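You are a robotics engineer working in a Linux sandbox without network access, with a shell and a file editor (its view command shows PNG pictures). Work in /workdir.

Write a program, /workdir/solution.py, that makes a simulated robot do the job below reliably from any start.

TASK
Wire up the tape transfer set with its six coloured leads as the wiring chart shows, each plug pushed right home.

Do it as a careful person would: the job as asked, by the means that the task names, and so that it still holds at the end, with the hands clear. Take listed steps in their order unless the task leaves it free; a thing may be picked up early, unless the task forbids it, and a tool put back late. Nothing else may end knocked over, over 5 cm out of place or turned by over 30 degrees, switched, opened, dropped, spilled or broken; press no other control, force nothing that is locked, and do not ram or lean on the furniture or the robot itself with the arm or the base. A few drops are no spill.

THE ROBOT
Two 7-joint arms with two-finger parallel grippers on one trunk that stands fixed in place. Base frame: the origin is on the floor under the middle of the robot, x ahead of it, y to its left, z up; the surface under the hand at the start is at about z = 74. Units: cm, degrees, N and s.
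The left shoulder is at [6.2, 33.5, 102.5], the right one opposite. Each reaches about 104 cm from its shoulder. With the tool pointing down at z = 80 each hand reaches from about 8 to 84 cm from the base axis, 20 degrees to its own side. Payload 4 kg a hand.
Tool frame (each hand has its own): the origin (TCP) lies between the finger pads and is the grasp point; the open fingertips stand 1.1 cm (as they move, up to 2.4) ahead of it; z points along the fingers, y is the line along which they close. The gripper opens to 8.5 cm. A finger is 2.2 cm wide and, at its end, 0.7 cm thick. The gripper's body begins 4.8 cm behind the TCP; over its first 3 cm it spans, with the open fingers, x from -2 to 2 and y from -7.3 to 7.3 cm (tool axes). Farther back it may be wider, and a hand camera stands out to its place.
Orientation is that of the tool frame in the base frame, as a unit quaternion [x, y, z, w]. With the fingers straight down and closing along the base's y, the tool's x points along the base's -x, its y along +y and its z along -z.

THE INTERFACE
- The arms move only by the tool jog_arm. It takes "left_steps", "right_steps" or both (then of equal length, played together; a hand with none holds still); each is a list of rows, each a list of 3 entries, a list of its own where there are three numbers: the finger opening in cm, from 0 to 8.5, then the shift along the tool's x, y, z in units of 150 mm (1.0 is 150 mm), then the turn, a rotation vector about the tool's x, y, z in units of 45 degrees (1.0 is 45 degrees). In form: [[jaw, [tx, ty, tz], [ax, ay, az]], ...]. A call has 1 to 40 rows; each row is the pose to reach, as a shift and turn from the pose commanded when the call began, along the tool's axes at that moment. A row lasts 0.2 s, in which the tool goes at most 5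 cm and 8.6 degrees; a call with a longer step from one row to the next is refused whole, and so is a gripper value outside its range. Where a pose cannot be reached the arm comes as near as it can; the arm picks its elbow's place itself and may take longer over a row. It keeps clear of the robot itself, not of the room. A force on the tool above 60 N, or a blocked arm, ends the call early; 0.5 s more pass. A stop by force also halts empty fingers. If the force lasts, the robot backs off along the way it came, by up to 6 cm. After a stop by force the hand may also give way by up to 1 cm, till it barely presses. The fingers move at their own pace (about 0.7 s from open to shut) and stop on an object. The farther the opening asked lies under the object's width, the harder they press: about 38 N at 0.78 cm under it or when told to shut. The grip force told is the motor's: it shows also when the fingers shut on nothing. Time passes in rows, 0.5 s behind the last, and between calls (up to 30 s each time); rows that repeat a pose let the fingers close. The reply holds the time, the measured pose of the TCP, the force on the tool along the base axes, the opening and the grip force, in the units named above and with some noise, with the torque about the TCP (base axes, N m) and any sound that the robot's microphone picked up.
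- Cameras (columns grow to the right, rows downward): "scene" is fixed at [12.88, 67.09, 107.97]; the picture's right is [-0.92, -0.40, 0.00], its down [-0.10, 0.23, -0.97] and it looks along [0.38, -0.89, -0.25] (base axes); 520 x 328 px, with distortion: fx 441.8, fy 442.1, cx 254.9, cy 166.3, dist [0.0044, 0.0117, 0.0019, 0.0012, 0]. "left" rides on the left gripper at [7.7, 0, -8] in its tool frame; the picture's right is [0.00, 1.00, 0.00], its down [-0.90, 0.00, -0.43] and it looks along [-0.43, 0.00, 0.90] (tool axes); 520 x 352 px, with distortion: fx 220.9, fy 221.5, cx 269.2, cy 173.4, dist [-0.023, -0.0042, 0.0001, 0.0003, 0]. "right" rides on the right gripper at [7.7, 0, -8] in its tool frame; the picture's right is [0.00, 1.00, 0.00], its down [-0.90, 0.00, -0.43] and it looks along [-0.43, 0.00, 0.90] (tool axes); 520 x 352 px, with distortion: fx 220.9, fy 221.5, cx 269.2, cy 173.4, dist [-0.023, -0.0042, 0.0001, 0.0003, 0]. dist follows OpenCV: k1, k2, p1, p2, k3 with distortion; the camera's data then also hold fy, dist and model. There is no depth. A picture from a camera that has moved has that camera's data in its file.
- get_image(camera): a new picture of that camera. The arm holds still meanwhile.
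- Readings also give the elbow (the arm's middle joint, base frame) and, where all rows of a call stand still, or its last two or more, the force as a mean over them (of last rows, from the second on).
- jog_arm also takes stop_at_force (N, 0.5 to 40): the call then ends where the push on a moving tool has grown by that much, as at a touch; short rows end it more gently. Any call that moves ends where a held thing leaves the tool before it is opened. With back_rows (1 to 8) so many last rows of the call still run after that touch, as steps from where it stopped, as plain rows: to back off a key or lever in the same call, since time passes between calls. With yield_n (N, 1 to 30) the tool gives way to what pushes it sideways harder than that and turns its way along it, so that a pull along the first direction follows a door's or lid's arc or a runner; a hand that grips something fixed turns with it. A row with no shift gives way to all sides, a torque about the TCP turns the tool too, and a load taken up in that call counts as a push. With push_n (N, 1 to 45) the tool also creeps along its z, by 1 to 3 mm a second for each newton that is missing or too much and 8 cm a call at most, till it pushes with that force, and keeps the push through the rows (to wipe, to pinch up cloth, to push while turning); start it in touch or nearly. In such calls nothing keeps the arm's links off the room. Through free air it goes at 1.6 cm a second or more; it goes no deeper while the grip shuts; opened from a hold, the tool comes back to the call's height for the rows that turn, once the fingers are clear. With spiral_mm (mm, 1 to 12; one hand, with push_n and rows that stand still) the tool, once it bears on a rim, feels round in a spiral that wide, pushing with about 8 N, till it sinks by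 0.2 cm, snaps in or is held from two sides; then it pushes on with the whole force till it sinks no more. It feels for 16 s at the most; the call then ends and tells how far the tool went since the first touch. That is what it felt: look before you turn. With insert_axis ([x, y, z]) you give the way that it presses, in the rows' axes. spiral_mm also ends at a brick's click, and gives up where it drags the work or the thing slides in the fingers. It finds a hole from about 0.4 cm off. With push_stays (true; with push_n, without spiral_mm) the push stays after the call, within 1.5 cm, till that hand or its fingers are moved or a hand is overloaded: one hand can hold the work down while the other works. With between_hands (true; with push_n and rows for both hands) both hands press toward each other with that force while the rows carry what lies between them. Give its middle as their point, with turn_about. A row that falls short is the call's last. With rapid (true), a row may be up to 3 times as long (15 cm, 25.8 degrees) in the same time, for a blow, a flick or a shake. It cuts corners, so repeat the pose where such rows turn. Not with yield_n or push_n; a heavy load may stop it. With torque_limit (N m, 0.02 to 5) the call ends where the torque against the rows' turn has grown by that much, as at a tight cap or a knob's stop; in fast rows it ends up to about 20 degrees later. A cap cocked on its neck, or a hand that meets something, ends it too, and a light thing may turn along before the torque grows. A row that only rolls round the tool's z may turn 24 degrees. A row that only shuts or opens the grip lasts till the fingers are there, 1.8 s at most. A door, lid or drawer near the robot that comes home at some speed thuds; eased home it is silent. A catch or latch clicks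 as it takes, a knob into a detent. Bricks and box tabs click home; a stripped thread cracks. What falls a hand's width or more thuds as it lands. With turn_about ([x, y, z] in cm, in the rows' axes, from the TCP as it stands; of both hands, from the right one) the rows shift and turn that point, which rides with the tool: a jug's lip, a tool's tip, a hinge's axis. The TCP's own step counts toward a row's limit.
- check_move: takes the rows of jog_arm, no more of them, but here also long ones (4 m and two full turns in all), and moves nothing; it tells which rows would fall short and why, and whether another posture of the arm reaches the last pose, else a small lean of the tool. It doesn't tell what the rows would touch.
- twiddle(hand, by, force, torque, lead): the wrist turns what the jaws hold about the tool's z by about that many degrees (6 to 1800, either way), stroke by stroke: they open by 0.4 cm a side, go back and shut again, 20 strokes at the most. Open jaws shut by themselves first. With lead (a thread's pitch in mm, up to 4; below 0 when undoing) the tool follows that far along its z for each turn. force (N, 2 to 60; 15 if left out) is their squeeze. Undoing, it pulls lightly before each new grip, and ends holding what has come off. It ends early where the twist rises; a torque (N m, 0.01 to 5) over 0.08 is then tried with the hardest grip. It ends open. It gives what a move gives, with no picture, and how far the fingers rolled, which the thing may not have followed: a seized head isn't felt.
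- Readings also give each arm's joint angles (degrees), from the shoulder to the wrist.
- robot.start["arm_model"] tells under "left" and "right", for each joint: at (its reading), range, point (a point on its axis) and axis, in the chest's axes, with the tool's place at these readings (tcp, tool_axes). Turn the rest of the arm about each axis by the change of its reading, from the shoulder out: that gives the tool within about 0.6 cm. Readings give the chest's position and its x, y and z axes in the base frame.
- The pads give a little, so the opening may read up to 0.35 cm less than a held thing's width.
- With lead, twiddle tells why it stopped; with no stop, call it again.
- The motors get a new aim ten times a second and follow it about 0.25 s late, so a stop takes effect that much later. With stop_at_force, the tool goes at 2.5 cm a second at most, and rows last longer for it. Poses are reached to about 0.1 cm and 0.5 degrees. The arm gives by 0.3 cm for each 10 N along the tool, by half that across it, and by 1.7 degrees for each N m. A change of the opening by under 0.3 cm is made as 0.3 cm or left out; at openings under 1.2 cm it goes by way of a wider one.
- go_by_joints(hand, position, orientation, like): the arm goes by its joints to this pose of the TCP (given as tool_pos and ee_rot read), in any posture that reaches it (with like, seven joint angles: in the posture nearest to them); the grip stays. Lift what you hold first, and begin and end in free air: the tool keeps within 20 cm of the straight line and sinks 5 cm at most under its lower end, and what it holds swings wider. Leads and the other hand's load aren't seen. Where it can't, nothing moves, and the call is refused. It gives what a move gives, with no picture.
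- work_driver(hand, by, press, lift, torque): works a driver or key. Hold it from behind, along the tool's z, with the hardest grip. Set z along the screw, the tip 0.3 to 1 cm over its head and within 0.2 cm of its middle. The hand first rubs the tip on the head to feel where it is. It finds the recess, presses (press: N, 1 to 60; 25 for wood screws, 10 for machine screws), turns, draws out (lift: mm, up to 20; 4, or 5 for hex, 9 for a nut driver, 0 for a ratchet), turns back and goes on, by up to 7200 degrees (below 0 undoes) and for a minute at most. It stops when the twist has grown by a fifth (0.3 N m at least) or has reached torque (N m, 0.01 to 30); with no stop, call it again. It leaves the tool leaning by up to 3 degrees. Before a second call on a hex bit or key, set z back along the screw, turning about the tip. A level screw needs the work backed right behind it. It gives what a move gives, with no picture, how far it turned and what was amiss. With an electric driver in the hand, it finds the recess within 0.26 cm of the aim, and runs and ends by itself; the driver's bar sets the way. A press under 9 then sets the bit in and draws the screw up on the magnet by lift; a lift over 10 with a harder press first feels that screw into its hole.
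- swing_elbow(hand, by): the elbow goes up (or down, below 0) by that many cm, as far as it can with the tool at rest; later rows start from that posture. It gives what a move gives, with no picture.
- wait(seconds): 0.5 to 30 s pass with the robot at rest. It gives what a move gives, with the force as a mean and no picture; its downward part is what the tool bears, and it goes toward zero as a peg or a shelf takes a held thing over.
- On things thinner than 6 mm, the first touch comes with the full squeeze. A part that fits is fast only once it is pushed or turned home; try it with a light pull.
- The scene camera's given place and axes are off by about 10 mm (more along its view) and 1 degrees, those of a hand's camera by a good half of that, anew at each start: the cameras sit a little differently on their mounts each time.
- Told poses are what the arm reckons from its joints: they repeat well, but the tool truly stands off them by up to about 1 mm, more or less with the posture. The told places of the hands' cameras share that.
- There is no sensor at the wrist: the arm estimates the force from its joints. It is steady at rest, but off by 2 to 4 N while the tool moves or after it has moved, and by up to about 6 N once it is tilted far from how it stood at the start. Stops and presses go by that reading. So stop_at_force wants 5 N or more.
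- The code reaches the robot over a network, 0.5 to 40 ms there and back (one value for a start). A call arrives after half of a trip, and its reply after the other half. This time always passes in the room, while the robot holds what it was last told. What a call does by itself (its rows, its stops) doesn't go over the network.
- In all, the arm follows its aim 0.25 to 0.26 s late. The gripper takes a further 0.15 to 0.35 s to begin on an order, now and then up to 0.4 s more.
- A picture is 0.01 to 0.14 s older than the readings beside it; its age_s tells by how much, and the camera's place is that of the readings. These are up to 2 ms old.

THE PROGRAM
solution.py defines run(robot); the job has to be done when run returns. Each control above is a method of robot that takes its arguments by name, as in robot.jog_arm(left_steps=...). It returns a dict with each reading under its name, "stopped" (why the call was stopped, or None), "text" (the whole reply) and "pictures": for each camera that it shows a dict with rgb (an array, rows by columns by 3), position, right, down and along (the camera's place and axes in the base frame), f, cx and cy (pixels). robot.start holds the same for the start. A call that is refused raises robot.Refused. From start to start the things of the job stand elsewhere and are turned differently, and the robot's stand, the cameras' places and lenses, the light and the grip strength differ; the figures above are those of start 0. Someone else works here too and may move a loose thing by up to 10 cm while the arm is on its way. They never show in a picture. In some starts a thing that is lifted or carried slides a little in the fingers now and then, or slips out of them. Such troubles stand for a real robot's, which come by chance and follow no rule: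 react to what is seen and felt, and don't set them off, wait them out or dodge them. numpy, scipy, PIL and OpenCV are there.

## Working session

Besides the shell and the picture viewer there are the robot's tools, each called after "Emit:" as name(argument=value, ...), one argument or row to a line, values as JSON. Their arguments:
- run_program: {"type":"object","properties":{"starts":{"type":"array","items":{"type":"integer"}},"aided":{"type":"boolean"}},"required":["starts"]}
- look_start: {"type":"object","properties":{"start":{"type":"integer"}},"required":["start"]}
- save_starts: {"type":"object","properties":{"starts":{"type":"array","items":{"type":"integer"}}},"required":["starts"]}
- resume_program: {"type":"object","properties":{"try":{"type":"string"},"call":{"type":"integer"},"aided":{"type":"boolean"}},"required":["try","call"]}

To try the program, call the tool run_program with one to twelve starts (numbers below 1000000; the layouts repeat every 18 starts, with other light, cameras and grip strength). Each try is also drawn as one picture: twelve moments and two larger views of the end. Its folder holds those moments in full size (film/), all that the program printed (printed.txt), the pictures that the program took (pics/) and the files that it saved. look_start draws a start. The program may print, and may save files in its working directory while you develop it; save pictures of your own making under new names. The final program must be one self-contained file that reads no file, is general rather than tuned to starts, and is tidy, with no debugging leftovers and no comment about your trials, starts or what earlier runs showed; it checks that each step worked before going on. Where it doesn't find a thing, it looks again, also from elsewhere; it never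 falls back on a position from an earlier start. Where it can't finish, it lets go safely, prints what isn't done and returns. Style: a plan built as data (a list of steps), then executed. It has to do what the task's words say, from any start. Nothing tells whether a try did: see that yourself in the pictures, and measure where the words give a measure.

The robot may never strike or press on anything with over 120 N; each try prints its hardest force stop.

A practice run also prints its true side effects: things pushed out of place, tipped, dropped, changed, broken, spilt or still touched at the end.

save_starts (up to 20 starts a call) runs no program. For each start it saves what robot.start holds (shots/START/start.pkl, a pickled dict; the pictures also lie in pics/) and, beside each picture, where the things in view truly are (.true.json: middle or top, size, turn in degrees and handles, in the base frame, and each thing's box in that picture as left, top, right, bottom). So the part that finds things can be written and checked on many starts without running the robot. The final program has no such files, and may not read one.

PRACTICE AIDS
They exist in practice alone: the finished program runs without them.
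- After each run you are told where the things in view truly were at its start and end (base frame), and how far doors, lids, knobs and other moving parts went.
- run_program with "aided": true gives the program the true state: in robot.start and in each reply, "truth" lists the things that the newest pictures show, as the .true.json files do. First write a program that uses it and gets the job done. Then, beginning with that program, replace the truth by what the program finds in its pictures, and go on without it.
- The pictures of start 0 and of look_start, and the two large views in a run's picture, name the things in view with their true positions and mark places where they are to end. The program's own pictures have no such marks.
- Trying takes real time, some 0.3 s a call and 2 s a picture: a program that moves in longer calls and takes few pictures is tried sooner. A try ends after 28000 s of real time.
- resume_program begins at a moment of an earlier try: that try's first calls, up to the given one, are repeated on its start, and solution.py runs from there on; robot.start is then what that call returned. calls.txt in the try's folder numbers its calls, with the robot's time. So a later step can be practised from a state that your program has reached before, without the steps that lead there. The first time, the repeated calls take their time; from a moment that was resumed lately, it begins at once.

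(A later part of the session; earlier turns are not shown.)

```bash
cd /workdir && wc -l src/*.py dev.py && cat src/a_data.py && cat dev.py
```

```text
  153 src/a_data.py
  199 src/b_cal.py
  179 src/c_leads.py
  155 src/d_arm.py
   67 src/e_survey.py
  407 src/f_job.py
   76 dev.py
 1236 total
"""Wires up the tape transfer set: six leads, twelve plugs, each pushed home until it snaps.

Lengths are in cm, angles in degrees, forces in N. A pose is [x, y, z, yaw, pitch, roll] of the
tool in the bench frame. That frame's origin lies on the floor under the player's VIDEO OUT
socket; x points into the front panels and y to the left along them.
"""
from collections import namedtuple
from functools import lru_cache
from itertools import groupby

import cv2
import numpy as np
from scipy.ndimage import map_coordinates
from scipy.optimize import least_squares
from scipy.spatial.transform import Rotation

# ---------------------------------------------------------------- the equipment

TABLE = 74.0
SOCKET_HEIGHT = 4.0
TABLE_FRONT, TABLE_LEFT, TABLE_RIGHT = -33.0, 16.0, -84.0  # the part of the top that is used
LEAD_LENGTH, CORD_WIDTH = 44.0, 0.45

Shape = namedtuple("Shape", "length width height nose round")
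PHONO = Shape(2.8, 1.2, 1.2, 0.9, True)
PLUGS = {
    "yellow": PHONO,
    "white": PHONO,
    "red": PHONO,
    "green": Shape(2.7, 1.0, 1.0, 1.4, True),
    "grey": Shape(2.7, 2.0, 1.1, 0.9, False),
    "blue": Shape(2.7, 1.65, 0.8, 0.9, False),
}

Box = namedtuple("Box", "right left height")
BOXES = {
    "player": Box(-9.0, 13.5, 8.0),
    "converter": Box(-33.3, -10.8, 6.5),
    "monitor": Box(-50.7, -35.3, 18.0),
    "drive": Box(-58.7, -53.0, 12.0),
}

# Each socket's colour, and about where it sits along the row; the exact places are measured.
Socket = namedtuple("Socket", "colour y")
SOCKETS = {
    "player VIDEO IN": Socket("yellow", 11.8),
    "player L IN": Socket("white", 8.4),
    "player R IN": Socket("red", 5.0),
    "player VIDEO OUT": Socket("yellow", 0.0),
    "player L OUT": Socket("white", -3.4),
    "player R OUT": Socket("red", -6.8),
    "converter VIDEO IN": Socket("yellow", -12.6),
    "converter L IN": Socket("white", -16.0),
    "converter R IN": Socket("red", -19.4),
    "converter PICTURE": Socket("grey", -23.6),
    "converter SOUND": Socket("green", -27.6),
    "converter DATA": Socket("blue", -31.3),
    "monitor PICTURE": Socket("grey", -40.6),
    "monitor SOUND": Socket("green", -45.6),
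    "drive DATA": Socket("blue", -56.0),
}

# The wiring chart: each lead's left and right socket.
CHART = {
    "yellow": ("player VIDEO OUT", "converter VIDEO IN"),
    "white": ("player L OUT", "converter L IN"),
    "red": ("player R OUT", "converter R IN"),
    "grey": ("converter PICTURE", "monitor PICTURE"),
    "green": ("converter SOUND", "monitor SOUND"),
    "blue": ("converter DATA", "drive DATA"),
}

# ---------------------------------------------------------------- the robot

SIDE = {"left": 1, "right": -1}
FINGER_REACH = 2.4  # the nearly shut fingertips stand this far ahead of the TCP
FINGER_HALF_WIDTH = 1.1
WRIST_BACK = 31.0  # from the TCP back to the wrist
ARM_SPAN = (26.5, 71.0)  # usable distances between shoulder and wrist
SHOULDER = np.array([6.0, 33.0, 102.5])
CAMERA = (7.7, 0.0, -8.0)
FINGERTIPS = (0.0, 0.0, FINGER_REACH)

# The shut gripper's outline: distance from the fingertips, half depth, half width, and
# how much of the opening adds to that half width.
OUTLINE = np.array([[0.0, 1.1, 0.65, 0.5], [0.9, 1.1, 1.2, 0.5], [3.7, 1.2, 1.3, 0.5],
                    [5.1, 2.0, 3.1, 0.5], [8.8, 2.0, 6.0, 0.2], [10.2, 3.8, 6.0, 0.2],
                    [16.0, 4.7, 4.7, 0.0], [24.0, 4.7, 4.7, 0.0]])
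# What stands out from it, by x, y and z of the tool: the camera, the module above that,
# and a block on the opposite side.
ATTACHMENTS = [((5.0, 10.5), (-2.5, 0.0, 2.5), (-6.5, -11.5)),
               ((7.7,), (-4.6, 4.6), (-12.0, -15.0)),
               ((-5.35,), (-1.7, 1.7), (-6.7, -10.2))]


# ---------------------------------------------------------------- geometry

def direction(yaw):
    """The level unit vector, or vectors, at that heading."""
    return np.stack([np.cos(np.radians(yaw)), np.sin(np.radians(yaw))], -1)


def near_angle(angle, near):
    """The same angle, within half a turn of the other one."""
    return near + (angle - near + 180) % 360 - 180


def tool_axes(yaw, pitch=0.0, roll=0.0):
    """The fingers point down, tipped ahead by pitch and leftward by roll; the camera is behind."""
    turn = Rotation.from_euler("ZXY", [yaw, roll, -pitch], degrees=True)
    return turn.as_matrix() @ np.diag([-1.0, 1.0, -1.0])


def tool_angles(axes):
    turn = Rotation.from_matrix(axes @ np.diag([-1.0, 1.0, -1.0]))
    yaw, roll, pitch = turn.as_euler("ZXY", degrees=True)
    return np.array([yaw, -pitch, roll])


def pose_of(point, yaw, pitch=0.0, roll=0.0, at=(0.0, 0.0, 0.0)):
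    """The pose that brings the place `at` of the tool frame to the point."""
    return np.r_[np.asarray(point) - tool_axes(yaw, pitch, roll) @ at, yaw, pitch, roll]


def shifted(pose, x=0.0, y=0.0, z=0.0):
    return pose + np.array([x, y, z, 0.0, 0.0, 0.0])


def grid(*axes):
    return np.stack(np.meshgrid(*axes, indexing="ij"), -1)


class Bench:
    """Where the row of sockets stands in the robot's base frame."""

    def __init__(self, x=0.0, y=0.0, yaw=0.0):
        self.place(x, y, yaw)
        self.socket_y = {name: socket.y for name, socket in SOCKETS.items()}

    def place(self, x, y, yaw):
        self.origin = np.array([x, y, 0.0])
        self.yaw = yaw
        self.axes = Rotation.from_euler("z", yaw, degrees=True).as_matrix()

    def to_base(self, points):
        return points @ self.axes.T + self.origin

    def from_base(self, points):
        return (points - self.origin) @ self.axes

    def socket(self, name):
        return np.array([0.0, self.socket_y[name], TABLE + SOCKET_HEIGHT])



# ================= development harness
import sys, os, pickle, time, traceback
np.set_printoptions(precision=2, suppress=True, linewidth=220)
DEV = dict(n=0, truth={}, t0=time.time())
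LOG = open('out.txt', 'w', buffering=1)
def log(*a): print(*a, file=LOG)
def _truth(r):
    T = r.get('truth')
    if T: DEV['last_truth'] = T
_move = Arm.move
def move(self, *poses, **kw):
    ok = _move(self, *poses, **kw); r = self.reply
    w = poses[-1] if poses else self.commanded()
    ex = [l for l in r['text'].split('\n') if not l.startswith(('left', 'right', 'chest', 'time_s'))]
    log('   ', self.hand[0], sys._getframe(1).f_code.co_name, '' if ok else 'FAIL', w, 'e', (self.measured()-w), 'F', self.force().round(1), 'w', self.width(),
        'q', np.round(r[self.hand+'_joint angles']).astype(int) if not ok else '', ' '.join(ex), 't', r['time_s'])
    return ok
Arm.move = move
def look(self):
    r = self.robot.get_image(camera=self.hand); _truth(r)
    v = View(r['pictures'][self.hand], self.hand, self.tool(), self.width(), self.mount)
    f = sys._getframe(1); name = DEV.get('tag') or f.f_code.co_name
    pickle.dump(dict(picture=v.picture, hand=self.hand, tool=self.tool(), opening=self.width(), mount=self.mount.copy(),
                     bench=(*self.bench.origin[:2], self.bench.yaw), socket_y=dict(self.bench.socket_y), truth=r.get('truth'), t=self.reply['time_s']), open('snap_%03d_%s.pkl' % (DEV['n'], name), 'wb'))
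    log('  LOOK', DEV['n'], name); DEV['n'] += 1
    return v
Arm.look = look
def short(x):
    if isinstance(x, (list, tuple)) and not hasattr(x, '_fields'): return '[' + ', '.join(short(y) for y in x[:5]) + ']'
    if isinstance(x, Sight): return short(x.plug)
    if hasattr(x, '_fields'): return type(x).__name__ + '(' + ', '.join(short(y) for y in x) + ')'
    if isinstance(x, (float, np.floating)): return '%.2f' % x
    if isinstance(x, np.ndarray): return str(x) if x.size < 9 else 'arr%s' % (x.shape,)
    if isinstance(x, Arm): return x.hand
    if isinstance(x, (str, int, bool, np.bool_, type(None))): return str(x)
    return '.'
def traced(f):
    def g(*a, **k):
        r = f(*a, **k); log(' ', f.__name__, short(a), '->', short(r)); return r
    return g
for _n in ('find_row', 'adjust', 'find_fingertip', 'calibrate', 'find_plugs', 'fit_plug', 'socket_offset'):
    if _n in globals(): globals()[_n] = traced(globals()[_n])
def method(cls, name, pre=False):
    f = getattr(cls, name)
    def g(self, *a, **k):
        if pre: log('>>', name, short(a))
        r = f(self, *a, **k); log(' <' if pre else '  ', name, short(a), '->', short(r)); return r
    g.__name__ = name; setattr(cls, name, g)
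for _n in ('locate', 'shift', 'rake', 'plug_with'): method(Job, _n, True)
for _n in ('loose_plugs', 'plugging_grip', 'carrying_grip', 'cord_grip', 'laying_pose', 'aim_at', 'take', 'push_home'): method(Job, _n)
method(TableMap, 'hindrance')
_push = Job.push_home
def push_home(self, arm, *a):
    DEV['tag'] = 'held'; arm.look(); DEV['tag'] = None
    return _push(self, arm, *a)
Job.push_home = push_home
def _step(s):
    def g(job, n, *a):
        DEV['job'] = job
        t = max(x.reply['time_s'] for x in job.arms.values()); log('\nSTEP', s.action.__name__, *a, 'n=%d' % n, 't', t)
        r = s.action(job, n, *a); log('DONE' if r else 'AGAIN', s.action.__name__, *a, n, 'took %.0f' % (max(x.reply['time_s'] for x in job.arms.values()) - t)); return r
    g.__name__ = s.action.__name__
    return s._replace(action=g)
def check_looks(job, n):
    for y, hand in ((-3.4, 'left'), (-16, 'left'), (-27.5, 'right'), (-43, 'right'), (-56, 'right')):
        DEV['tag'] = 'check'; job.map_from(hand, [(-10, y, 26, -5), (-13, y, 26, 0)]); DEV['tag'] = None
    return True
PLAN.insert(len(PLAN) - 1, Step('check', check_looks, ()))
PLAN[:] = [_step(s) for s in PLAN]
_run = run
def run(robot):
    try: _run(robot)
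    except Exception: log(traceback.format_exc()); print('CRASH', traceback.format_exc()[-300:])
    log('real', time.time() - DEV['t0'])
```

```bash
cd /workdir && cat src/d_arm.py src/e_survey.py
```

```text
# ---------------------------------------------------------------- moving

def between(poses, step, turn):
    """The poses along straight lines through the given ones, without the first."""
    path = []
    for start, end in zip(poses, poses[1:]):
        way = end - start
        count = max(1, int(np.ceil(max(np.linalg.norm(way[:3]) / step, np.linalg.norm(way[3:]) / turn))))
        path += [start + way * (k + 1) / count for k in range(count)]
    return path


@lru_cache(maxsize=None)
def gripper_hull(opening):
    """Points on the outside of the gripper, its camera and the wrist, in the tool frame."""
    points = [corner for part in ATTACHMENTS for corner in grid(*part).reshape(-1, 3)]
    for back in np.r_[OUTLINE[:, 0], 2.3, 7.0, 13.0, 20.0]:
        depth, width, share = (np.interp(back, OUTLINE[:, 0], column) for column in OUTLINE[:, 1:].T)
        width += share * opening
        corner = 1.0 if back < 10 else 0.72
        rim = [(0, 1), (0, -1), (1, 0), (-1, 0)] + list(corner * grid([-1, 1], [-1, 1]).reshape(-1, 2))
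        points += [(a * depth, b * width, FINGER_REACH - back) for a, b in rim]
    return np.array(points)


def hits(pose, opening, plugged=(), margin=0.3):
    """Whether the hand would touch one of the boxes, or a plug in one of the given sockets."""
    x, y, z = (gripper_hull(opening) @ tool_axes(*pose[3:]).T + pose[:3]).T
    blocks = [(0.0, box.right - 1, box.left + 1, TABLE + box.height) for box in BOXES.values()]
    blocks += [(-5.0, SOCKETS[name].y - 1.5, SOCKETS[name].y + 1.5, TABLE + SOCKET_HEIGHT + 0.6)
               for name in plugged]
    return any(((x > front - margin) & (y > right) & (y < left) & (z < top + margin)).any()
               for front, right, left, top in blocks)


class Arm:
    """One arm, commanded by poses of the bench frame."""

    def __init__(self, robot, bench, hand):
        self.robot, self.bench, self.hand, self.side = robot, bench, hand, SIDE[hand]
        self.reply = robot.start
        self.mount = np.zeros(6)
        self.opening = min(self.width(), 8.5)
        self.aim = self.tool()
        self.parked = False

    def tool(self):
        """The measured place and axes of the tool in the base frame."""
        return (np.array(self.reply[self.hand + "_tool_pos"]),
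                Rotation.from_quat(self.reply[self.hand + "_ee_rot"]).as_matrix())

    def width(self):
        return self.reply[self.hand + "_width"]

    def force(self):
        return np.array(self.reply[self.hand + "_force"]) @ self.bench.axes

    def heard(self, sound):
        return any(sound in line for line in self.reply["text"].splitlines() if "heard" in line)

    def wrap(self, yaw):
        """The heading within the range that this wrist turns through."""
        return near_angle(yaw, 115 * self.side)

    def in_bench(self, tool):
        yaw, pitch, roll = tool_angles(self.bench.axes.T @ tool[1])
        return np.r_[self.bench.from_base(tool[0]), self.wrap(yaw), pitch, roll]

    def in_base(self, pose):
        return self.bench.to_base(pose[:3]), self.bench.axes @ tool_axes(*pose[3:])

    def commanded(self):
        return self.in_bench(self.aim)

    def measured(self):
        return self.in_bench(self.tool())

    def bearing(self, point):
        """The heading from the shoulder to a point."""
        way = np.asarray(point)[:2] - self.bench.from_base(SHOULDER * [1, self.side, 1])[:2]
        return np.degrees(np.arctan2(way[1], way[0]))

    def easy_yaw(self, point):
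        """The heading nearest to straight ahead that leaves the wrist some room to turn."""
        return self.side * max(0.0, self.side * self.bearing(point) - 10)

    def reaches(self, pose):
        position, axes = self.in_base(pose)
        wrist = position - WRIST_BACK * axes[:, 2] - SHOULDER * [1, self.side, 1]
        return (ARM_SPAN[0] < np.linalg.norm(wrist) < ARM_SPAN[1] and np.hypot(*wrist[:2]) > 12
                and self.side * (pose[3] - self.bearing(pose)) > -50)

    def move(self, *poses, opening=None, step=4.0, turn=7.5, hold=1, **options):
        """Goes through the poses in straight lines. False if it was stopped or fell short."""
        if opening is not None:
            self.opening = opening
        path = between([self.commanded(), *(poses or [self.commanded()])], step, turn)
        path += path[-1:] * hold
        self.parked = False
        for first in range(0, len(path), 20):
            origin, axes = self.aim
            aims = [self.in_base(pose) for pose in path[first:first + 20]]
            rows = [[self.opening, list((position - origin) @ axes / 15),
                     list(Rotation.from_matrix(axes.T @ frame).as_rotvec(degrees=True) / 45)]
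                    for position, frame in aims]
            self.reply = self.robot.jog_arm(**{self.hand + "_steps": rows}, **options)
            self.aim = aims[-1]
            miss = self.measured() - self.commanded()
            if (self.reply["stopped"] or np.abs(miss[3:]).max() > 8
                    or np.linalg.norm(miss[:3]) > 0.6 + 0.1 * np.linalg.norm(self.force())):
                self.aim = self.tool()
                return False
        return True

    def settle(self, pose):
        """Trims the pose in free air until the readings agree with it."""
        for _ in range(3):
            miss = self.measured() - pose
            if np.abs(miss[:3]).max() < 0.055 and np.abs(miss[3:]).max() < 0.4:
                break
            self.aim = self.tool()
            self.move(pose, step=1.0, hold=1)

    def travel(self, pose, opening=None, plugged=()):
        """Goes to a pose, as high on the way as the boxes demand."""
        start = self.commanded()
        widest = max(self.width(), opening or 0.0)
        for height in (83.0, 86.0, 90.0, 94.0, 99.0):
            ways = [np.r_[end[:2], max(end[2], height), end[3:]] for end in (start, pose)]
            path = between(ways, 2.0, 8.0)[:-1]
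            if not any(hits(way, widest, plugged, 0.0) for way in path):
                break
        return self.move(*ways, pose, opening=opening)

    def park(self):
        """Takes the empty hand high up to its own side, in a posture with room in every joint."""
        if self.parked:
            return
        if self.commanded()[2] < 99:
            self.move(shifted(self.commanded(), z=100 - self.commanded()[2]))
        position, axes = np.array([38.0, 43.0 * self.side, 107.0]), tool_axes(35.0 * self.side)
        try:
            self.reply = self.robot.go_by_joints(
                hand=self.hand, position=list(position), like=[-17, 15, 0, 90, 0, 75, 160],
                orientation=list(Rotation.from_matrix(axes).as_quat()))
            self.aim = self.tool()
        except self.robot.Refused:
            self.move(self.in_bench((position, axes)))
        self.parked = True

    def look(self):
        picture = self.robot.get_image(camera=self.hand)["pictures"][self.hand]
        return View(picture, self.hand, self.tool(), self.width(), self.mount)


# ---------------------------------------------------------------- finding the sockets

# Camera places as (x, y, z, yaw, pitch). Those for finding the row are in the base frame.
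ROW_LOOKS = [{"left": (36, 10, 110, 0, 15), "right": (36, -15, 110, 0, 15)},
             {"left": (42, 22, 112, 0, 12), "right": (42, -28, 112, 0, 12)},
             {"left": (30, 0, 108, 0, 22), "right": (30, -5, 108, 0, 22)}]
FAR_LOOKS = {"left": [(-21, 0, 99, 10, 20), (-21, -28, 99, 15, 24)],
             "right": [(-21, -48, 99, -10, 20), (-21, -16, 99, -20, 24)]}
NEAR_LOOKS = {"left": [(-11, -3, 96, 0, 10), (-17, -14, 91, 0, 25), (-12, -26, 96, 0, 15)],
              "right": [(-15, -54, 96, -10, 20), (-17, -42, 92, 0, 25), (-11, -17, 96, 0, 10)]}
TIP_LOOKS = [(-22, 92), (-16, 90), (-26, 96)]  # the TCP's x and z, with the table as background


def camera_pose(x, y, z, yaw, pitch):
    return pose_of((x, y, z), yaw, pitch, at=CAMERA)


def views_from(arm, places):
    poses = [camera_pose(*place) for place in places]
    return [arm.look() for pose in poses if arm.reaches(pose) and arm.travel(pose, opening=0.0)]


def sight_fingertip(arm):
    """A picture of the shut fingers and their tip's pixel in it, in a list; else an empty one."""
    y = FAR_LOOKS[arm.hand][0][1] - 6 * arm.side
    for x, z in TIP_LOOKS:
        arm.travel(np.array([x, y, z, 20.0 * arm.side, 5.0, 0.0]), opening=0.0)
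        view = arm.look()
        pixel = find_fingertip(view)
        if pixel is not None:
            return [(view, pixel)]
    return []


def calibrate(bench, arms, views, tips):
    """Fits the sockets' places and the cameras' mounts. False if the pictures don't bear it out."""
    for search in (2.5, 0.8, 0.4):
        sightings = [(view, find_sockets(view, bench, search)) for view in views]
        if not any(pixels for _, pixels in sightings):
            return False
        miss = adjust(bench, {hand: arm.mount for hand, arm in arms.items()}, sightings, tips)
    found = {hand: {name for view, pixels in sightings if view.hand == hand for name in pixels}
             for hand in arms}
    return miss < 0.5 and min(map(len, found.values())) >= 5 and len(found["left"] | found["right"]) >= 11


def survey(bench, arms, row_looks):
    """Finds the row of sockets from high up, then measures it from afar and from close by."""
    bench.place(0.0, 0.0, 0.0)
    rows, views, tips = [], [], []
    for arm in arms.values():
        arm.mount[:] = 0
        rows += [find_row(view) for view in views_from(arm, [row_looks[arm.hand]])]
        arm.park()
    if not rows or max(rows)[0] < 2.0:
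        return False
    bench.place(*max(rows)[1:])
    for looks in (FAR_LOOKS, NEAR_LOOKS):
        for arm in arms.values():
            tips += sight_fingertip(arm) if looks is FAR_LOOKS else []
            views += views_from(arm, looks[arm.hand])
            arm.park()
        if not calibrate(bench, arms, views, tips):
            return False
    return True
```

```bash
cd /workdir && cat src/f_job.py
```

```text
# ---------------------------------------------------------------- the job

# A grip: the arm, its pose with the fingers down around the thing, how far they open for it,
# and the thing's width.
Grip = namedtuple("Grip", "arm pose opening width")
# A lead's left or right end as found, with a wide and a close map of the table around its plug.
Sight = namedtuple("Sight", "plug end wide close")

GRIP_BACK = 0.3  # the fingertips take a plug this far behind the middle of its body
PITCHES = (8.0, 12.0, 16.0, 20.0, 24.0, 28.0)
CLEAR_OF_PANELS = -9.0
ASIDE_Y = -76.0
PUSH_LIMIT = 32.0
DRAG_LIMIT = 12.0
LOOKOUTS = [(-19.0, 33.0, -2.0), (-25.0, 26.0, -10.0), (-11.0, 23.0, -2.0)]  # x, height, pitch
CLOSE_LOOKS = [(0, 20, -12), (3, 20, -5), (6, 20, 0), (9, 20, 5), (12, 20, 10), (-4, 20, -25),
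               (-6, 26, -30), (6, 28, 0)]  # how far back from the thing, height, pitch


def socket_of(colour, end):
    return CHART[colour][end == "right"]


def on_table(place, yaw, pitch=0.0, roll=0.0, above=0.0):
    """The pose whose shut fingertips stand at that place, their lowest edge just on the table."""
    lowest = np.sin(np.radians(np.abs([pitch, roll]))) @ (FINGER_HALF_WIDTH, 0.6)
    return pose_of(np.r_[place, TABLE + lowest + above], yaw, pitch, roll, at=FINGERTIPS)


def grip_on(arm, plug, pitch, above=0.0):
    width = PLUGS[plug.colour].width
    place = plug.place - GRIP_BACK * direction(plug.yaw)
    return Grip(arm, on_table(place, arm.wrap(plug.yaw), pitch, above=above), width + 1.0, width)


def holds(grip):
    return -0.35 < grip.arm.width() - grip.width < 0.15


class Job:
    def __init__(self, robot):
        self.bench = Bench()
        self.arms = {hand: Arm(robot, self.bench, hand) for hand in SIDE}
        self.plugged = set()
        self.expected = {}  # (colour, end): the y at which that plug is to be looked for first

    # ------------------------------------------------------------ choosing and moving arms

    def by_preference(self, hand):
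        return sorted(self.arms.values(), key=lambda arm: arm.hand != hand)

    def allows(self, arm, pose, opening, margin=0.3):
        """Whether the arm can stand at the pose, and come down to it from above."""
        return all(arm.reaches(way) and not hits(way, opening, self.plugged, margin)
                   for way in (pose, shifted(pose, z=3), shifted(pose, z=6)))

    def go(self, arm, pose, opening):
        """Brings an empty hand to a pose; if it gets stuck, once more from its parking posture."""
        for other in self.arms.values():
            if other is not arm:
                other.park()
        if arm.travel(pose, opening, self.plugged):
            return True
        arm.park()
        return arm.travel(pose, opening, self.plugged)

    # ------------------------------------------------------------ looking

    def map_from(self, hand, eyes, height=0.5):
        """The table as seen from the first of the (x, y, height, pitch) that a camera can go to."""
        for arm in self.by_preference(hand):
            for x, y, above, pitch in eyes:
                pose = camera_pose(x, y, TABLE + above, arm.easy_yaw((x + 5, y)), pitch)
                if (arm.reaches(pose) and not hits(pose, 0.0, self.plugged, 1.0)
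                        and self.go(arm, pose, 0.0)):
                    return TableMap(arm.look(), self.bench, height)
        return None

    def loose_plugs(self, table, colour, end=None):
        """The plugs in a map that stick in no socket and could be at that end of their lead."""
        if table is None:
            return []
        stuck = [self.bench.socket(name) - (1.4, 0, 0) for name in self.plugged & set(CHART[colour])]
        shadows = [table.eye + (at - table.eye) * (table.eye[2] - table.z) / (table.eye[2] - at[2])
                   for at in stuck]
        return [plug for plug in table.plugs(colour)
                if all(np.linalg.norm(plug.place - shadow[:2]) > 3.0 for shadow in shadows)
                and (stuck or end is None or SIDE[end] * direction(plug.yaw)[1] > -0.3)]

    def sightings(self, colour, end):
        """Looks from one place after the other; yields the close looks that each one leads to."""
        expected = self.expected[colour, end]
        spots = [(x, y, height, pitch) for y in expected + np.array([0, -22, 22, -44, 44, -66, 66])
                 for x, height, pitch in LOOKOUTS if TABLE_RIGHT + 6 < y < TABLE_LEFT]
        spots.sort(key=lambda spot: abs(spot[1] - expected) + 1.2 * abs(spot[2] - LOOKOUTS[0][1]))
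        checked = []
        for count, spot in enumerate(spots):
            wide = self.map_from(end, [spot])
            for guess in self.loose_plugs(wide, colour, end if count < 4 else None)[:2]:
                if guess.score < 0.25 or sum(np.linalg.norm(guess.place - at) < 2 for at in checked) > count // 3:
                    continue
                checked.append(guess.place)
                x, y = guess.place - 2 * direction(guess.yaw)
                close = self.map_from(end, [(x - back, y, *rest) for back, *rest in CLOSE_LOOKS])
                for plug in self.loose_plugs(close, colour, end if count < 4 else None):
                    if np.linalg.norm(plug.place - guess.place) < 12:
                        yield count, Sight(plug, end, wide, close)

    def locate(self, colour, end):
        """The loose plug at a lead's end: the first that is plain to see, else the likeliest."""
        best = None
        for count, sight in self.sightings(colour, end):
            if best is None or sight.plug.score > best.plug.score:
                best = sight
            if best.plug.score > 0.55 - 0.03 * count:
                break
        if best:
            self.expected[colour, end] = best.plug.place[1]
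        return best

    # ------------------------------------------------------------ planning grips

    def socket_pose(self, colour, end, pitch, gap=0.0):
        """The pose that holds a plug, taken with that pitch, its nose that far off the socket."""
        shape = PLUGS[colour]
        x, y, _ = self.bench.socket(socket_of(colour, end))
        x -= shape.length / 2 + shape.nose + GRIP_BACK + gap
        return on_table((x, y), 0.0, pitch, above=SOCKET_HEIGHT - shape.height / 2)

    def plugging_grip(self, plug, end):
        """A grip on the plug's body from which it can go into its socket, or None."""
        for arm in self.by_preference(end):
            for pitch in PITCHES:
                grip = grip_on(arm, plug, pitch)
                home = self.socket_pose(plug.colour, end, pitch, -PLUGS[plug.colour].nose - 0.3)
                if (abs(grip.pose[3]) < 170 and arm.reaches(shifted(home, x=1, z=3))
                        and not hits(home, grip.opening, margin=0.0)
                        and self.allows(arm, grip.pose, grip.opening)):
                    return grip
        return None

    def carrying_grip(self, plug, end, above):
        """Any grip on the plug's body, with the fingertips that far above the table, or None."""
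        grips = (grip_on(arm, plug, pitch, above)
                 for arm in self.by_preference(end) for pitch in (0.0, 8.0, -8.0, 16.0))
        return next((grip for grip in grips if self.allows(*grip[:3])), None)

    def cord_grip(self, sight, skip):
        """A pinch on the plug's cord where nothing else lies beside it, or None."""
        plug, table = sight.plug, sight.close
        places, yaws = table.cord(plug, 24.0 if plug.place[0] < CLEAR_OF_PANELS else 8.0)
        own, others = table.levels[plug.colour], table.solid(set(PLUGS) - {plug.colour})
        good = np.flatnonzero((table.cover(own, places, yaws, -1.0, 1.0, 0, 0.05) > 0.75)
                              & (table.cover(others, places, yaws, -1.5, 1.5, 0, 1.5) < 0.02))
        grips = (Grip(arm, on_table(places[index], yaw), 1.5, CORD_WIDTH)
                 for index in sorted(good, key=lambda index: abs(index - 2 - skip))
                 for arm in self.by_preference(sight.end)
                 for yaw in sorted(arm.wrap(yaws[index] + np.array([0, 180])), key=abs))
        return next((grip for grip in grips if self.allows(*grip[:3])), None)

    def laying_pose(self, sight, grip, wanted):
        """The pose that lays the gripped plug down near the wanted place, with room to take it."""
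        plug, table, arm = sight.plug, sight.wide, grip.arm
        tries = grid(np.arange(-28.0, -5.0), wanted[1] + np.arange(-12.0, 13.0),
                     np.arange(-90, 91, 15.0)).reshape(-1, 3)
        places, turns = tries[:, :2], tries[:, 2]
        yaws = plug.yaw + turns
        pull = places - table.cord(plug, 16.0)[0][-1]
        bend = np.abs(near_angle(yaws - np.degrees(np.arctan2(pull[:, 1], pull[:, 0])), 0))
        room = table.at(table.room(plug), along(places, yaws, patch(-2.5, 2.0, 0, 0))).min(-1)
        lack = np.maximum(0, PLUGS[plug.colour].width / 2 + 2.6 - room)
        held = (grip.pose[:2] - plug.place) @ direction(plug.yaw + np.array([0, 90])).T
        costs = (np.linalg.norm(places - wanted, axis=1) + 8 * lack ** 2 + 0.1 * bend
                 + 0.02 * np.linalg.norm(held) * np.abs(turns)
                 + 2 * np.maximum(0, places[:, 0] - CLEAR_OF_PANELS)
                 + 0.5 * np.maximum(0, (plug.place - places) @ direction(plug.yaw))
                 + 20 * (np.linalg.norm(places - plug.place, axis=1) < 2.5)
                 + 10 * (1 - table.at(table.seen, places)))
        usable = (places[:, 1] > ASIDE_Y - 2.5) & (places[:, 1] < TABLE_LEFT - 5)
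        for name in self.plugged & set(CHART[plug.colour]):
            span = places - 2.3 * direction(yaws) - self.bench.socket(name)[:2] + (4.0, 0.0)
            usable &= np.linalg.norm(span, axis=1) < LEAD_LENGTH - 6
        for index in np.flatnonzero(usable)[np.argsort(costs[usable])][:600]:
            pose = grip.pose + np.r_[0, 0, 0, turns[index], 0, 0]
            pose[:2] = along(places[index], yaws[index], held[None])[0]
            if (-60 < arm.side * pose[3] < 280 and self.allows(arm, pose, grip.opening) and all(
                    self.plugging_grip(plug._replace(place=places[index] + (x, 0), yaw=yaws[index]), sight.end)
                    for x in (-1.0, 1.0))):
                return pose
        return None

    # ------------------------------------------------------------ taking and laying down

    def aim_at(self, grip, plug):
        """Hovers over a body grip and corrects it by a last look. None if the plug has gone."""
        if not self.go(grip.arm, shifted(grip.pose, z=6), grip.opening):
            return None
        for seen in TableMap(grip.arm.look(), self.bench).plugs(plug.colour):
            way, turn = seen.place - plug.place, near_angle(seen.yaw - plug.yaw, 0)
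            if seen.score > 0.35 and np.linalg.norm(way) < 1.0 and abs(turn) < 12:
                return grip._replace(pose=grip.pose + np.r_[way, 0, turn, 0, 0])
        return None

    def take(self, grip):
        """Lowers the hovering fingers, feels for the table and shuts them. True if they hold."""
        arm, pose = grip.arm, grip.pose
        arm.move(shifted(pose, z=1.5), step=2.5)
        arm.settle(shifted(pose, z=1.5))
        resting = arm.force()
        arm.move(shifted(pose, z=0.55), step=0.5)
        if (arm.force() - resting)[2] < 7:
            arm.move(shifted(pose, z=-0.2), step=0.4, hold=2)
            rise = np.clip(arm.measured()[2] - pose[2], 0.0, 0.4)
            arm.move(shifted(pose, z=0.05 + rise), step=0.4)
            arm.move(opening=0.0, hold=3)
            if holds(grip):
                return True
        self.let_go(arm, grip.opening)
        return False

    def let_go(self, arm, opening):
        """Opens the fingers and lifts them; a cord that comes up between them is shed."""
        arm.move(opening=opening, hold=2)
        arm.move(shifted(arm.commanded(), z=6), step=2.0, hold=0)
        arm.move(opening=0.0, hold=2)
        if arm.width() > 0.12:
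            arm.move(opening=4.0, hold=2)
            arm.move(shifted(arm.commanded(), z=6), step=2.0)

    def lay_down(self, grip):
        """Lowers what the fingers hold where they are, and lets go of it."""
        below = grip.arm.commanded()
        below[2] = grip.pose[2] + 0.15
        if grip.arm.width() > 0.12:
            grip.arm.move(below, step=1.0, stop_at_force=DRAG_LIMIT)
        self.let_go(grip.arm, grip.opening)

    def rake(self, sight, skip):
        """Draws the cord behind a plug away from the panels with the shut, leaning fingers."""
        places, _ = sight.close.cord(sight.plug)
        costs = np.abs(np.arange(len(places)) - 3 - skip) + 13 * np.maximum(0, places[:, 0] + 2.0)
        starts = ((arm, on_table((min(x + 1.4, -0.9), y), 90.0 * arm.side, 0.0, -lean * arm.side, 0.08))
                  for x, y in places[np.argsort(costs)]
                  for arm in self.by_preference(sight.end) for lean in (12.0, 20.0, 28.0))
        for arm, pose in starts:
            way = min(CLEAR_OF_PANELS - 4 - pose[0], -3.0)
            if self.allows(arm, pose, 0.0, 0.1) and arm.reaches(shifted(pose, x=way)):
                if self.go(arm, shifted(pose, x=-1.5, z=6), 0.0):
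                    arm.move(shifted(pose, z=2.0), step=2.0)
                    arm.settle(shifted(pose, z=2.0))
                    arm.move(pose, step=0.3, stop_at_force=8)
                    arm.move(shifted(arm.commanded(), x=way), step=0.5, stop_at_force=DRAG_LIMIT)
                    back = shifted(arm.commanded(), x=0.5)
                    arm.move(back, shifted(back, z=6), step=2.0)
                return

    def shift(self, sight, wanted, attempt):
        """Moves a plug to a free spot near the wanted one; later attempts go other ways about it."""
        plug, skip = sight.plug, 4 * (attempt // 4)
        hindrance = sight.close.hindrance(plug)
        body = self.carrying_grip(plug, sight.end, 0.0 if hindrance == "nothing" else CORD_WIDTH)
        cord = self.cord_grip(sight, skip)
        grip = (body or cord) if (hindrance == "more") == (attempt % 4 == 3) else (cord or body)
        if attempt == 0 and (hindrance == "more" or body is None):
            return
        leash = grip.pose[:2] - plug.place if grip else np.zeros(2)
        if np.linalg.norm(leash) > 8:  # from so far back, the plug can only be pulled
            wanted = plug.place + 9 * leash / np.linalg.norm(leash)
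        target = grip and self.laying_pose(sight, grip, wanted)
        if target is None:
            self.rake(sight, skip + 4 * (attempt % 2 == 0))
            return
        if grip is body:
            grip = self.aim_at(grip, plug)
        elif not self.go(grip.arm, shifted(grip.pose, z=6), grip.opening):
            return
        if grip and self.take(grip):
            lifted = shifted(grip.arm.commanded(), z=2.5)
            outward = np.clip(target[0] - lifted[0], -3.0, 0.0)
            grip.arm.move(lifted, shifted(lifted, x=outward), shifted(target, z=2.5),
                          step=0.5, turn=4.0, stop_at_force=DRAG_LIMIT)
            self.expected[plug.colour, sight.end] = grip.arm.commanded()[1]
            self.lay_down(grip)

    # ------------------------------------------------------------ plugging in

    def push_home(self, arm, front, nose):
        """Pushes the held plug straight in from the pose where its nose meets the socket."""
        resting = arm.force()
        arm.move(shifted(front, x=0.1), step=0.3, hold=2)
        while not arm.heard("snap"):
            force, miss = arm.force() - resting, arm.measured() - front
            if force[0] < -PUSH_LIMIT or miss[0] > nose + 0.55:
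                return False
            if not arm.move(arm.commanded() + np.r_[0.25, 0.03 * force[1:], -0.7 * miss[3:]], hold=2):
                return arm.heard("snap")
        return True

    def plug_with(self, grip, colour, end):
        """Carries the held plug to its socket and pushes it home, or else back to where it lay."""
        arm, start = grip.arm, grip.arm.commanded()
        front = shifted(self.socket_pose(colour, end, grip.pose[4]), z=arm.measured()[2] - grip.pose[2])
        before = shifted(front, x=-9.0, z=2.4)
        lifted = shifted(start, *(-direction(start[3])), z=4.0)
        turned = np.r_[min(0.7 * start[0] + 0.3 * before[0], before[0]),
                       0.7 * start[1] + 0.3 * before[1], before[2:]]
        ways = [lifted, np.r_[min(lifted[0], CLEAR_OF_PANELS), lifted[1], before[2], lifted[3:]],
                turned, before, shifted(front, x=-1.0, z=2.2)]
        if arm.move(*ways, step=2.0, turn=6.0) and arm.move(shifted(front, x=-0.5), step=1.0):
            arm.settle(shifted(front, x=-0.5))
            if holds(grip) and self.push_home(arm, front, PLUGS[colour].nose):
                arm.move(arm.measured(), step=0.5)
                self.plugged.add(socket_of(colour, end))
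                self.let_go(arm, grip.opening - 0.2)
                return True
            arm.move(shifted(front, x=-1.0), step=0.4)
            if holds(grip):
                arm.move(*ways[::-1], shifted(start, z=2.0), step=2.0, turn=6.0)
        self.expected[colour, end] = arm.commanded()[1]
        self.lay_down(grip)
        return False

    # ------------------------------------------------------------ the steps of the plan
    # Each makes one attempt and tells whether its aim is reached.

    def find_sockets(self, attempt):
        for colour, sockets in CHART.items():
            middle = np.mean([SOCKETS[name].y for name in sockets]) / 2 - 14
            self.expected.update({(colour, end): middle + 20 * side for end, side in SIDE.items()})
        self.clear_hands(attempt)
        return survey(self.bench, self.arms, ROW_LOOKS[attempt % len(ROW_LOOKS)])

    def pull_aside(self, attempt, colour):
        """Pulls a lead to the right, out of the ground that the phono leads' loops will cover."""
        sight = self.locate(colour, "right")
        if sight is None:
            return False
        x, y = sight.plug.place
        if y < ASIDE_Y + 5:
            self.expected[colour, "left"] = y + LEAD_LENGTH + 3
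            return True
        self.shift(sight, np.array([min(x, CLEAR_OF_PANELS - 3), ASIDE_Y]), attempt)
        return False

    def draw_out(self, attempt, colour):
        """Gets a lead's left plug away from the panels before other plugs stick out above it."""
        sight = self.locate(colour, "left")
        if sight is None:
            return False
        if sight.plug.place[0] < CLEAR_OF_PANELS + 1.5:
            return True
        self.shift(sight, np.array([CLEAR_OF_PANELS - 3, sight.plug.place[1]]), attempt)
        return False

    def plug_in(self, attempt, colour, end):
        """Takes a plug that lies free and pushes it home; one that doesn't is moved first."""
        if socket_of(colour, end) in self.plugged:
            return True
        sight = self.locate(colour, end)
        if sight is None:
            return False
        grip = self.plugging_grip(sight.plug, end)
        if grip and (sight.close.hindrance(sight.plug) == "nothing" or attempt % 5 == 4):
            grip = self.aim_at(grip, sight.plug)
            return bool(grip) and self.take(grip) and self.plug_with(grip, colour, end)
        if attempt > 0:
            self.shift(sight, sight.plug.place, attempt)
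        return False

    def clear_hands(self, attempt):
        for arm in sorted(self.arms.values(), key=lambda arm: arm.side * arm.commanded()[1]):
            arm.park()
        return True


# ---------------------------------------------------------------- the plan

# The steps of one stage may be done in any order; those that need no untangling go first.
Step = namedtuple("Step", "stage action arguments")
PHONO_LEADS, OTHER_LEADS = ("red", "white", "yellow"), ("grey", "blue", "green")
PLAN = [
    Step("survey", Job.find_sockets, ()),
    *[Step("make room", Job.pull_aside, (colour,)) for colour in OTHER_LEADS],
    *[Step("free the phono plugs", Job.draw_out, (colour,)) for colour in PHONO_LEADS],
    *[Step("player", Job.plug_in, (colour, "left")) for colour in PHONO_LEADS],
    *[Step("converter inputs", Job.plug_in, (colour, "right")) for colour in PHONO_LEADS[::-1]],
    *[Step("free the other plugs", Job.draw_out, (colour,)) for colour in OTHER_LEADS],
    *[Step("converter outputs", Job.plug_in, (colour, "left")) for colour in ("blue", "green", "grey")],
    *[Step("monitor and drive", Job.plug_in, (colour, "right")) for colour in ("grey", "green", "blue")],
    Step("finish", Job.clear_hands, ()),
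]
ROUNDS = [(0,), (1, 2, 3), (4, 5, 6), (7, 8, 9)]  # the attempts that a step gets in a row


def run(robot):
    job = Job(robot)
    for stage, steps in groupby(PLAN, key=lambda step: step.stage):
        pending = list(steps)
        for attempts in ROUNDS:
            pending = [step for step in pending
                       if not any(step.action(job, attempt, *step.arguments) for attempt in attempts)]
        for step in pending:
            print("not done:", step.action.__name__, *step.arguments)
        if pending and stage == "survey":
            return
```

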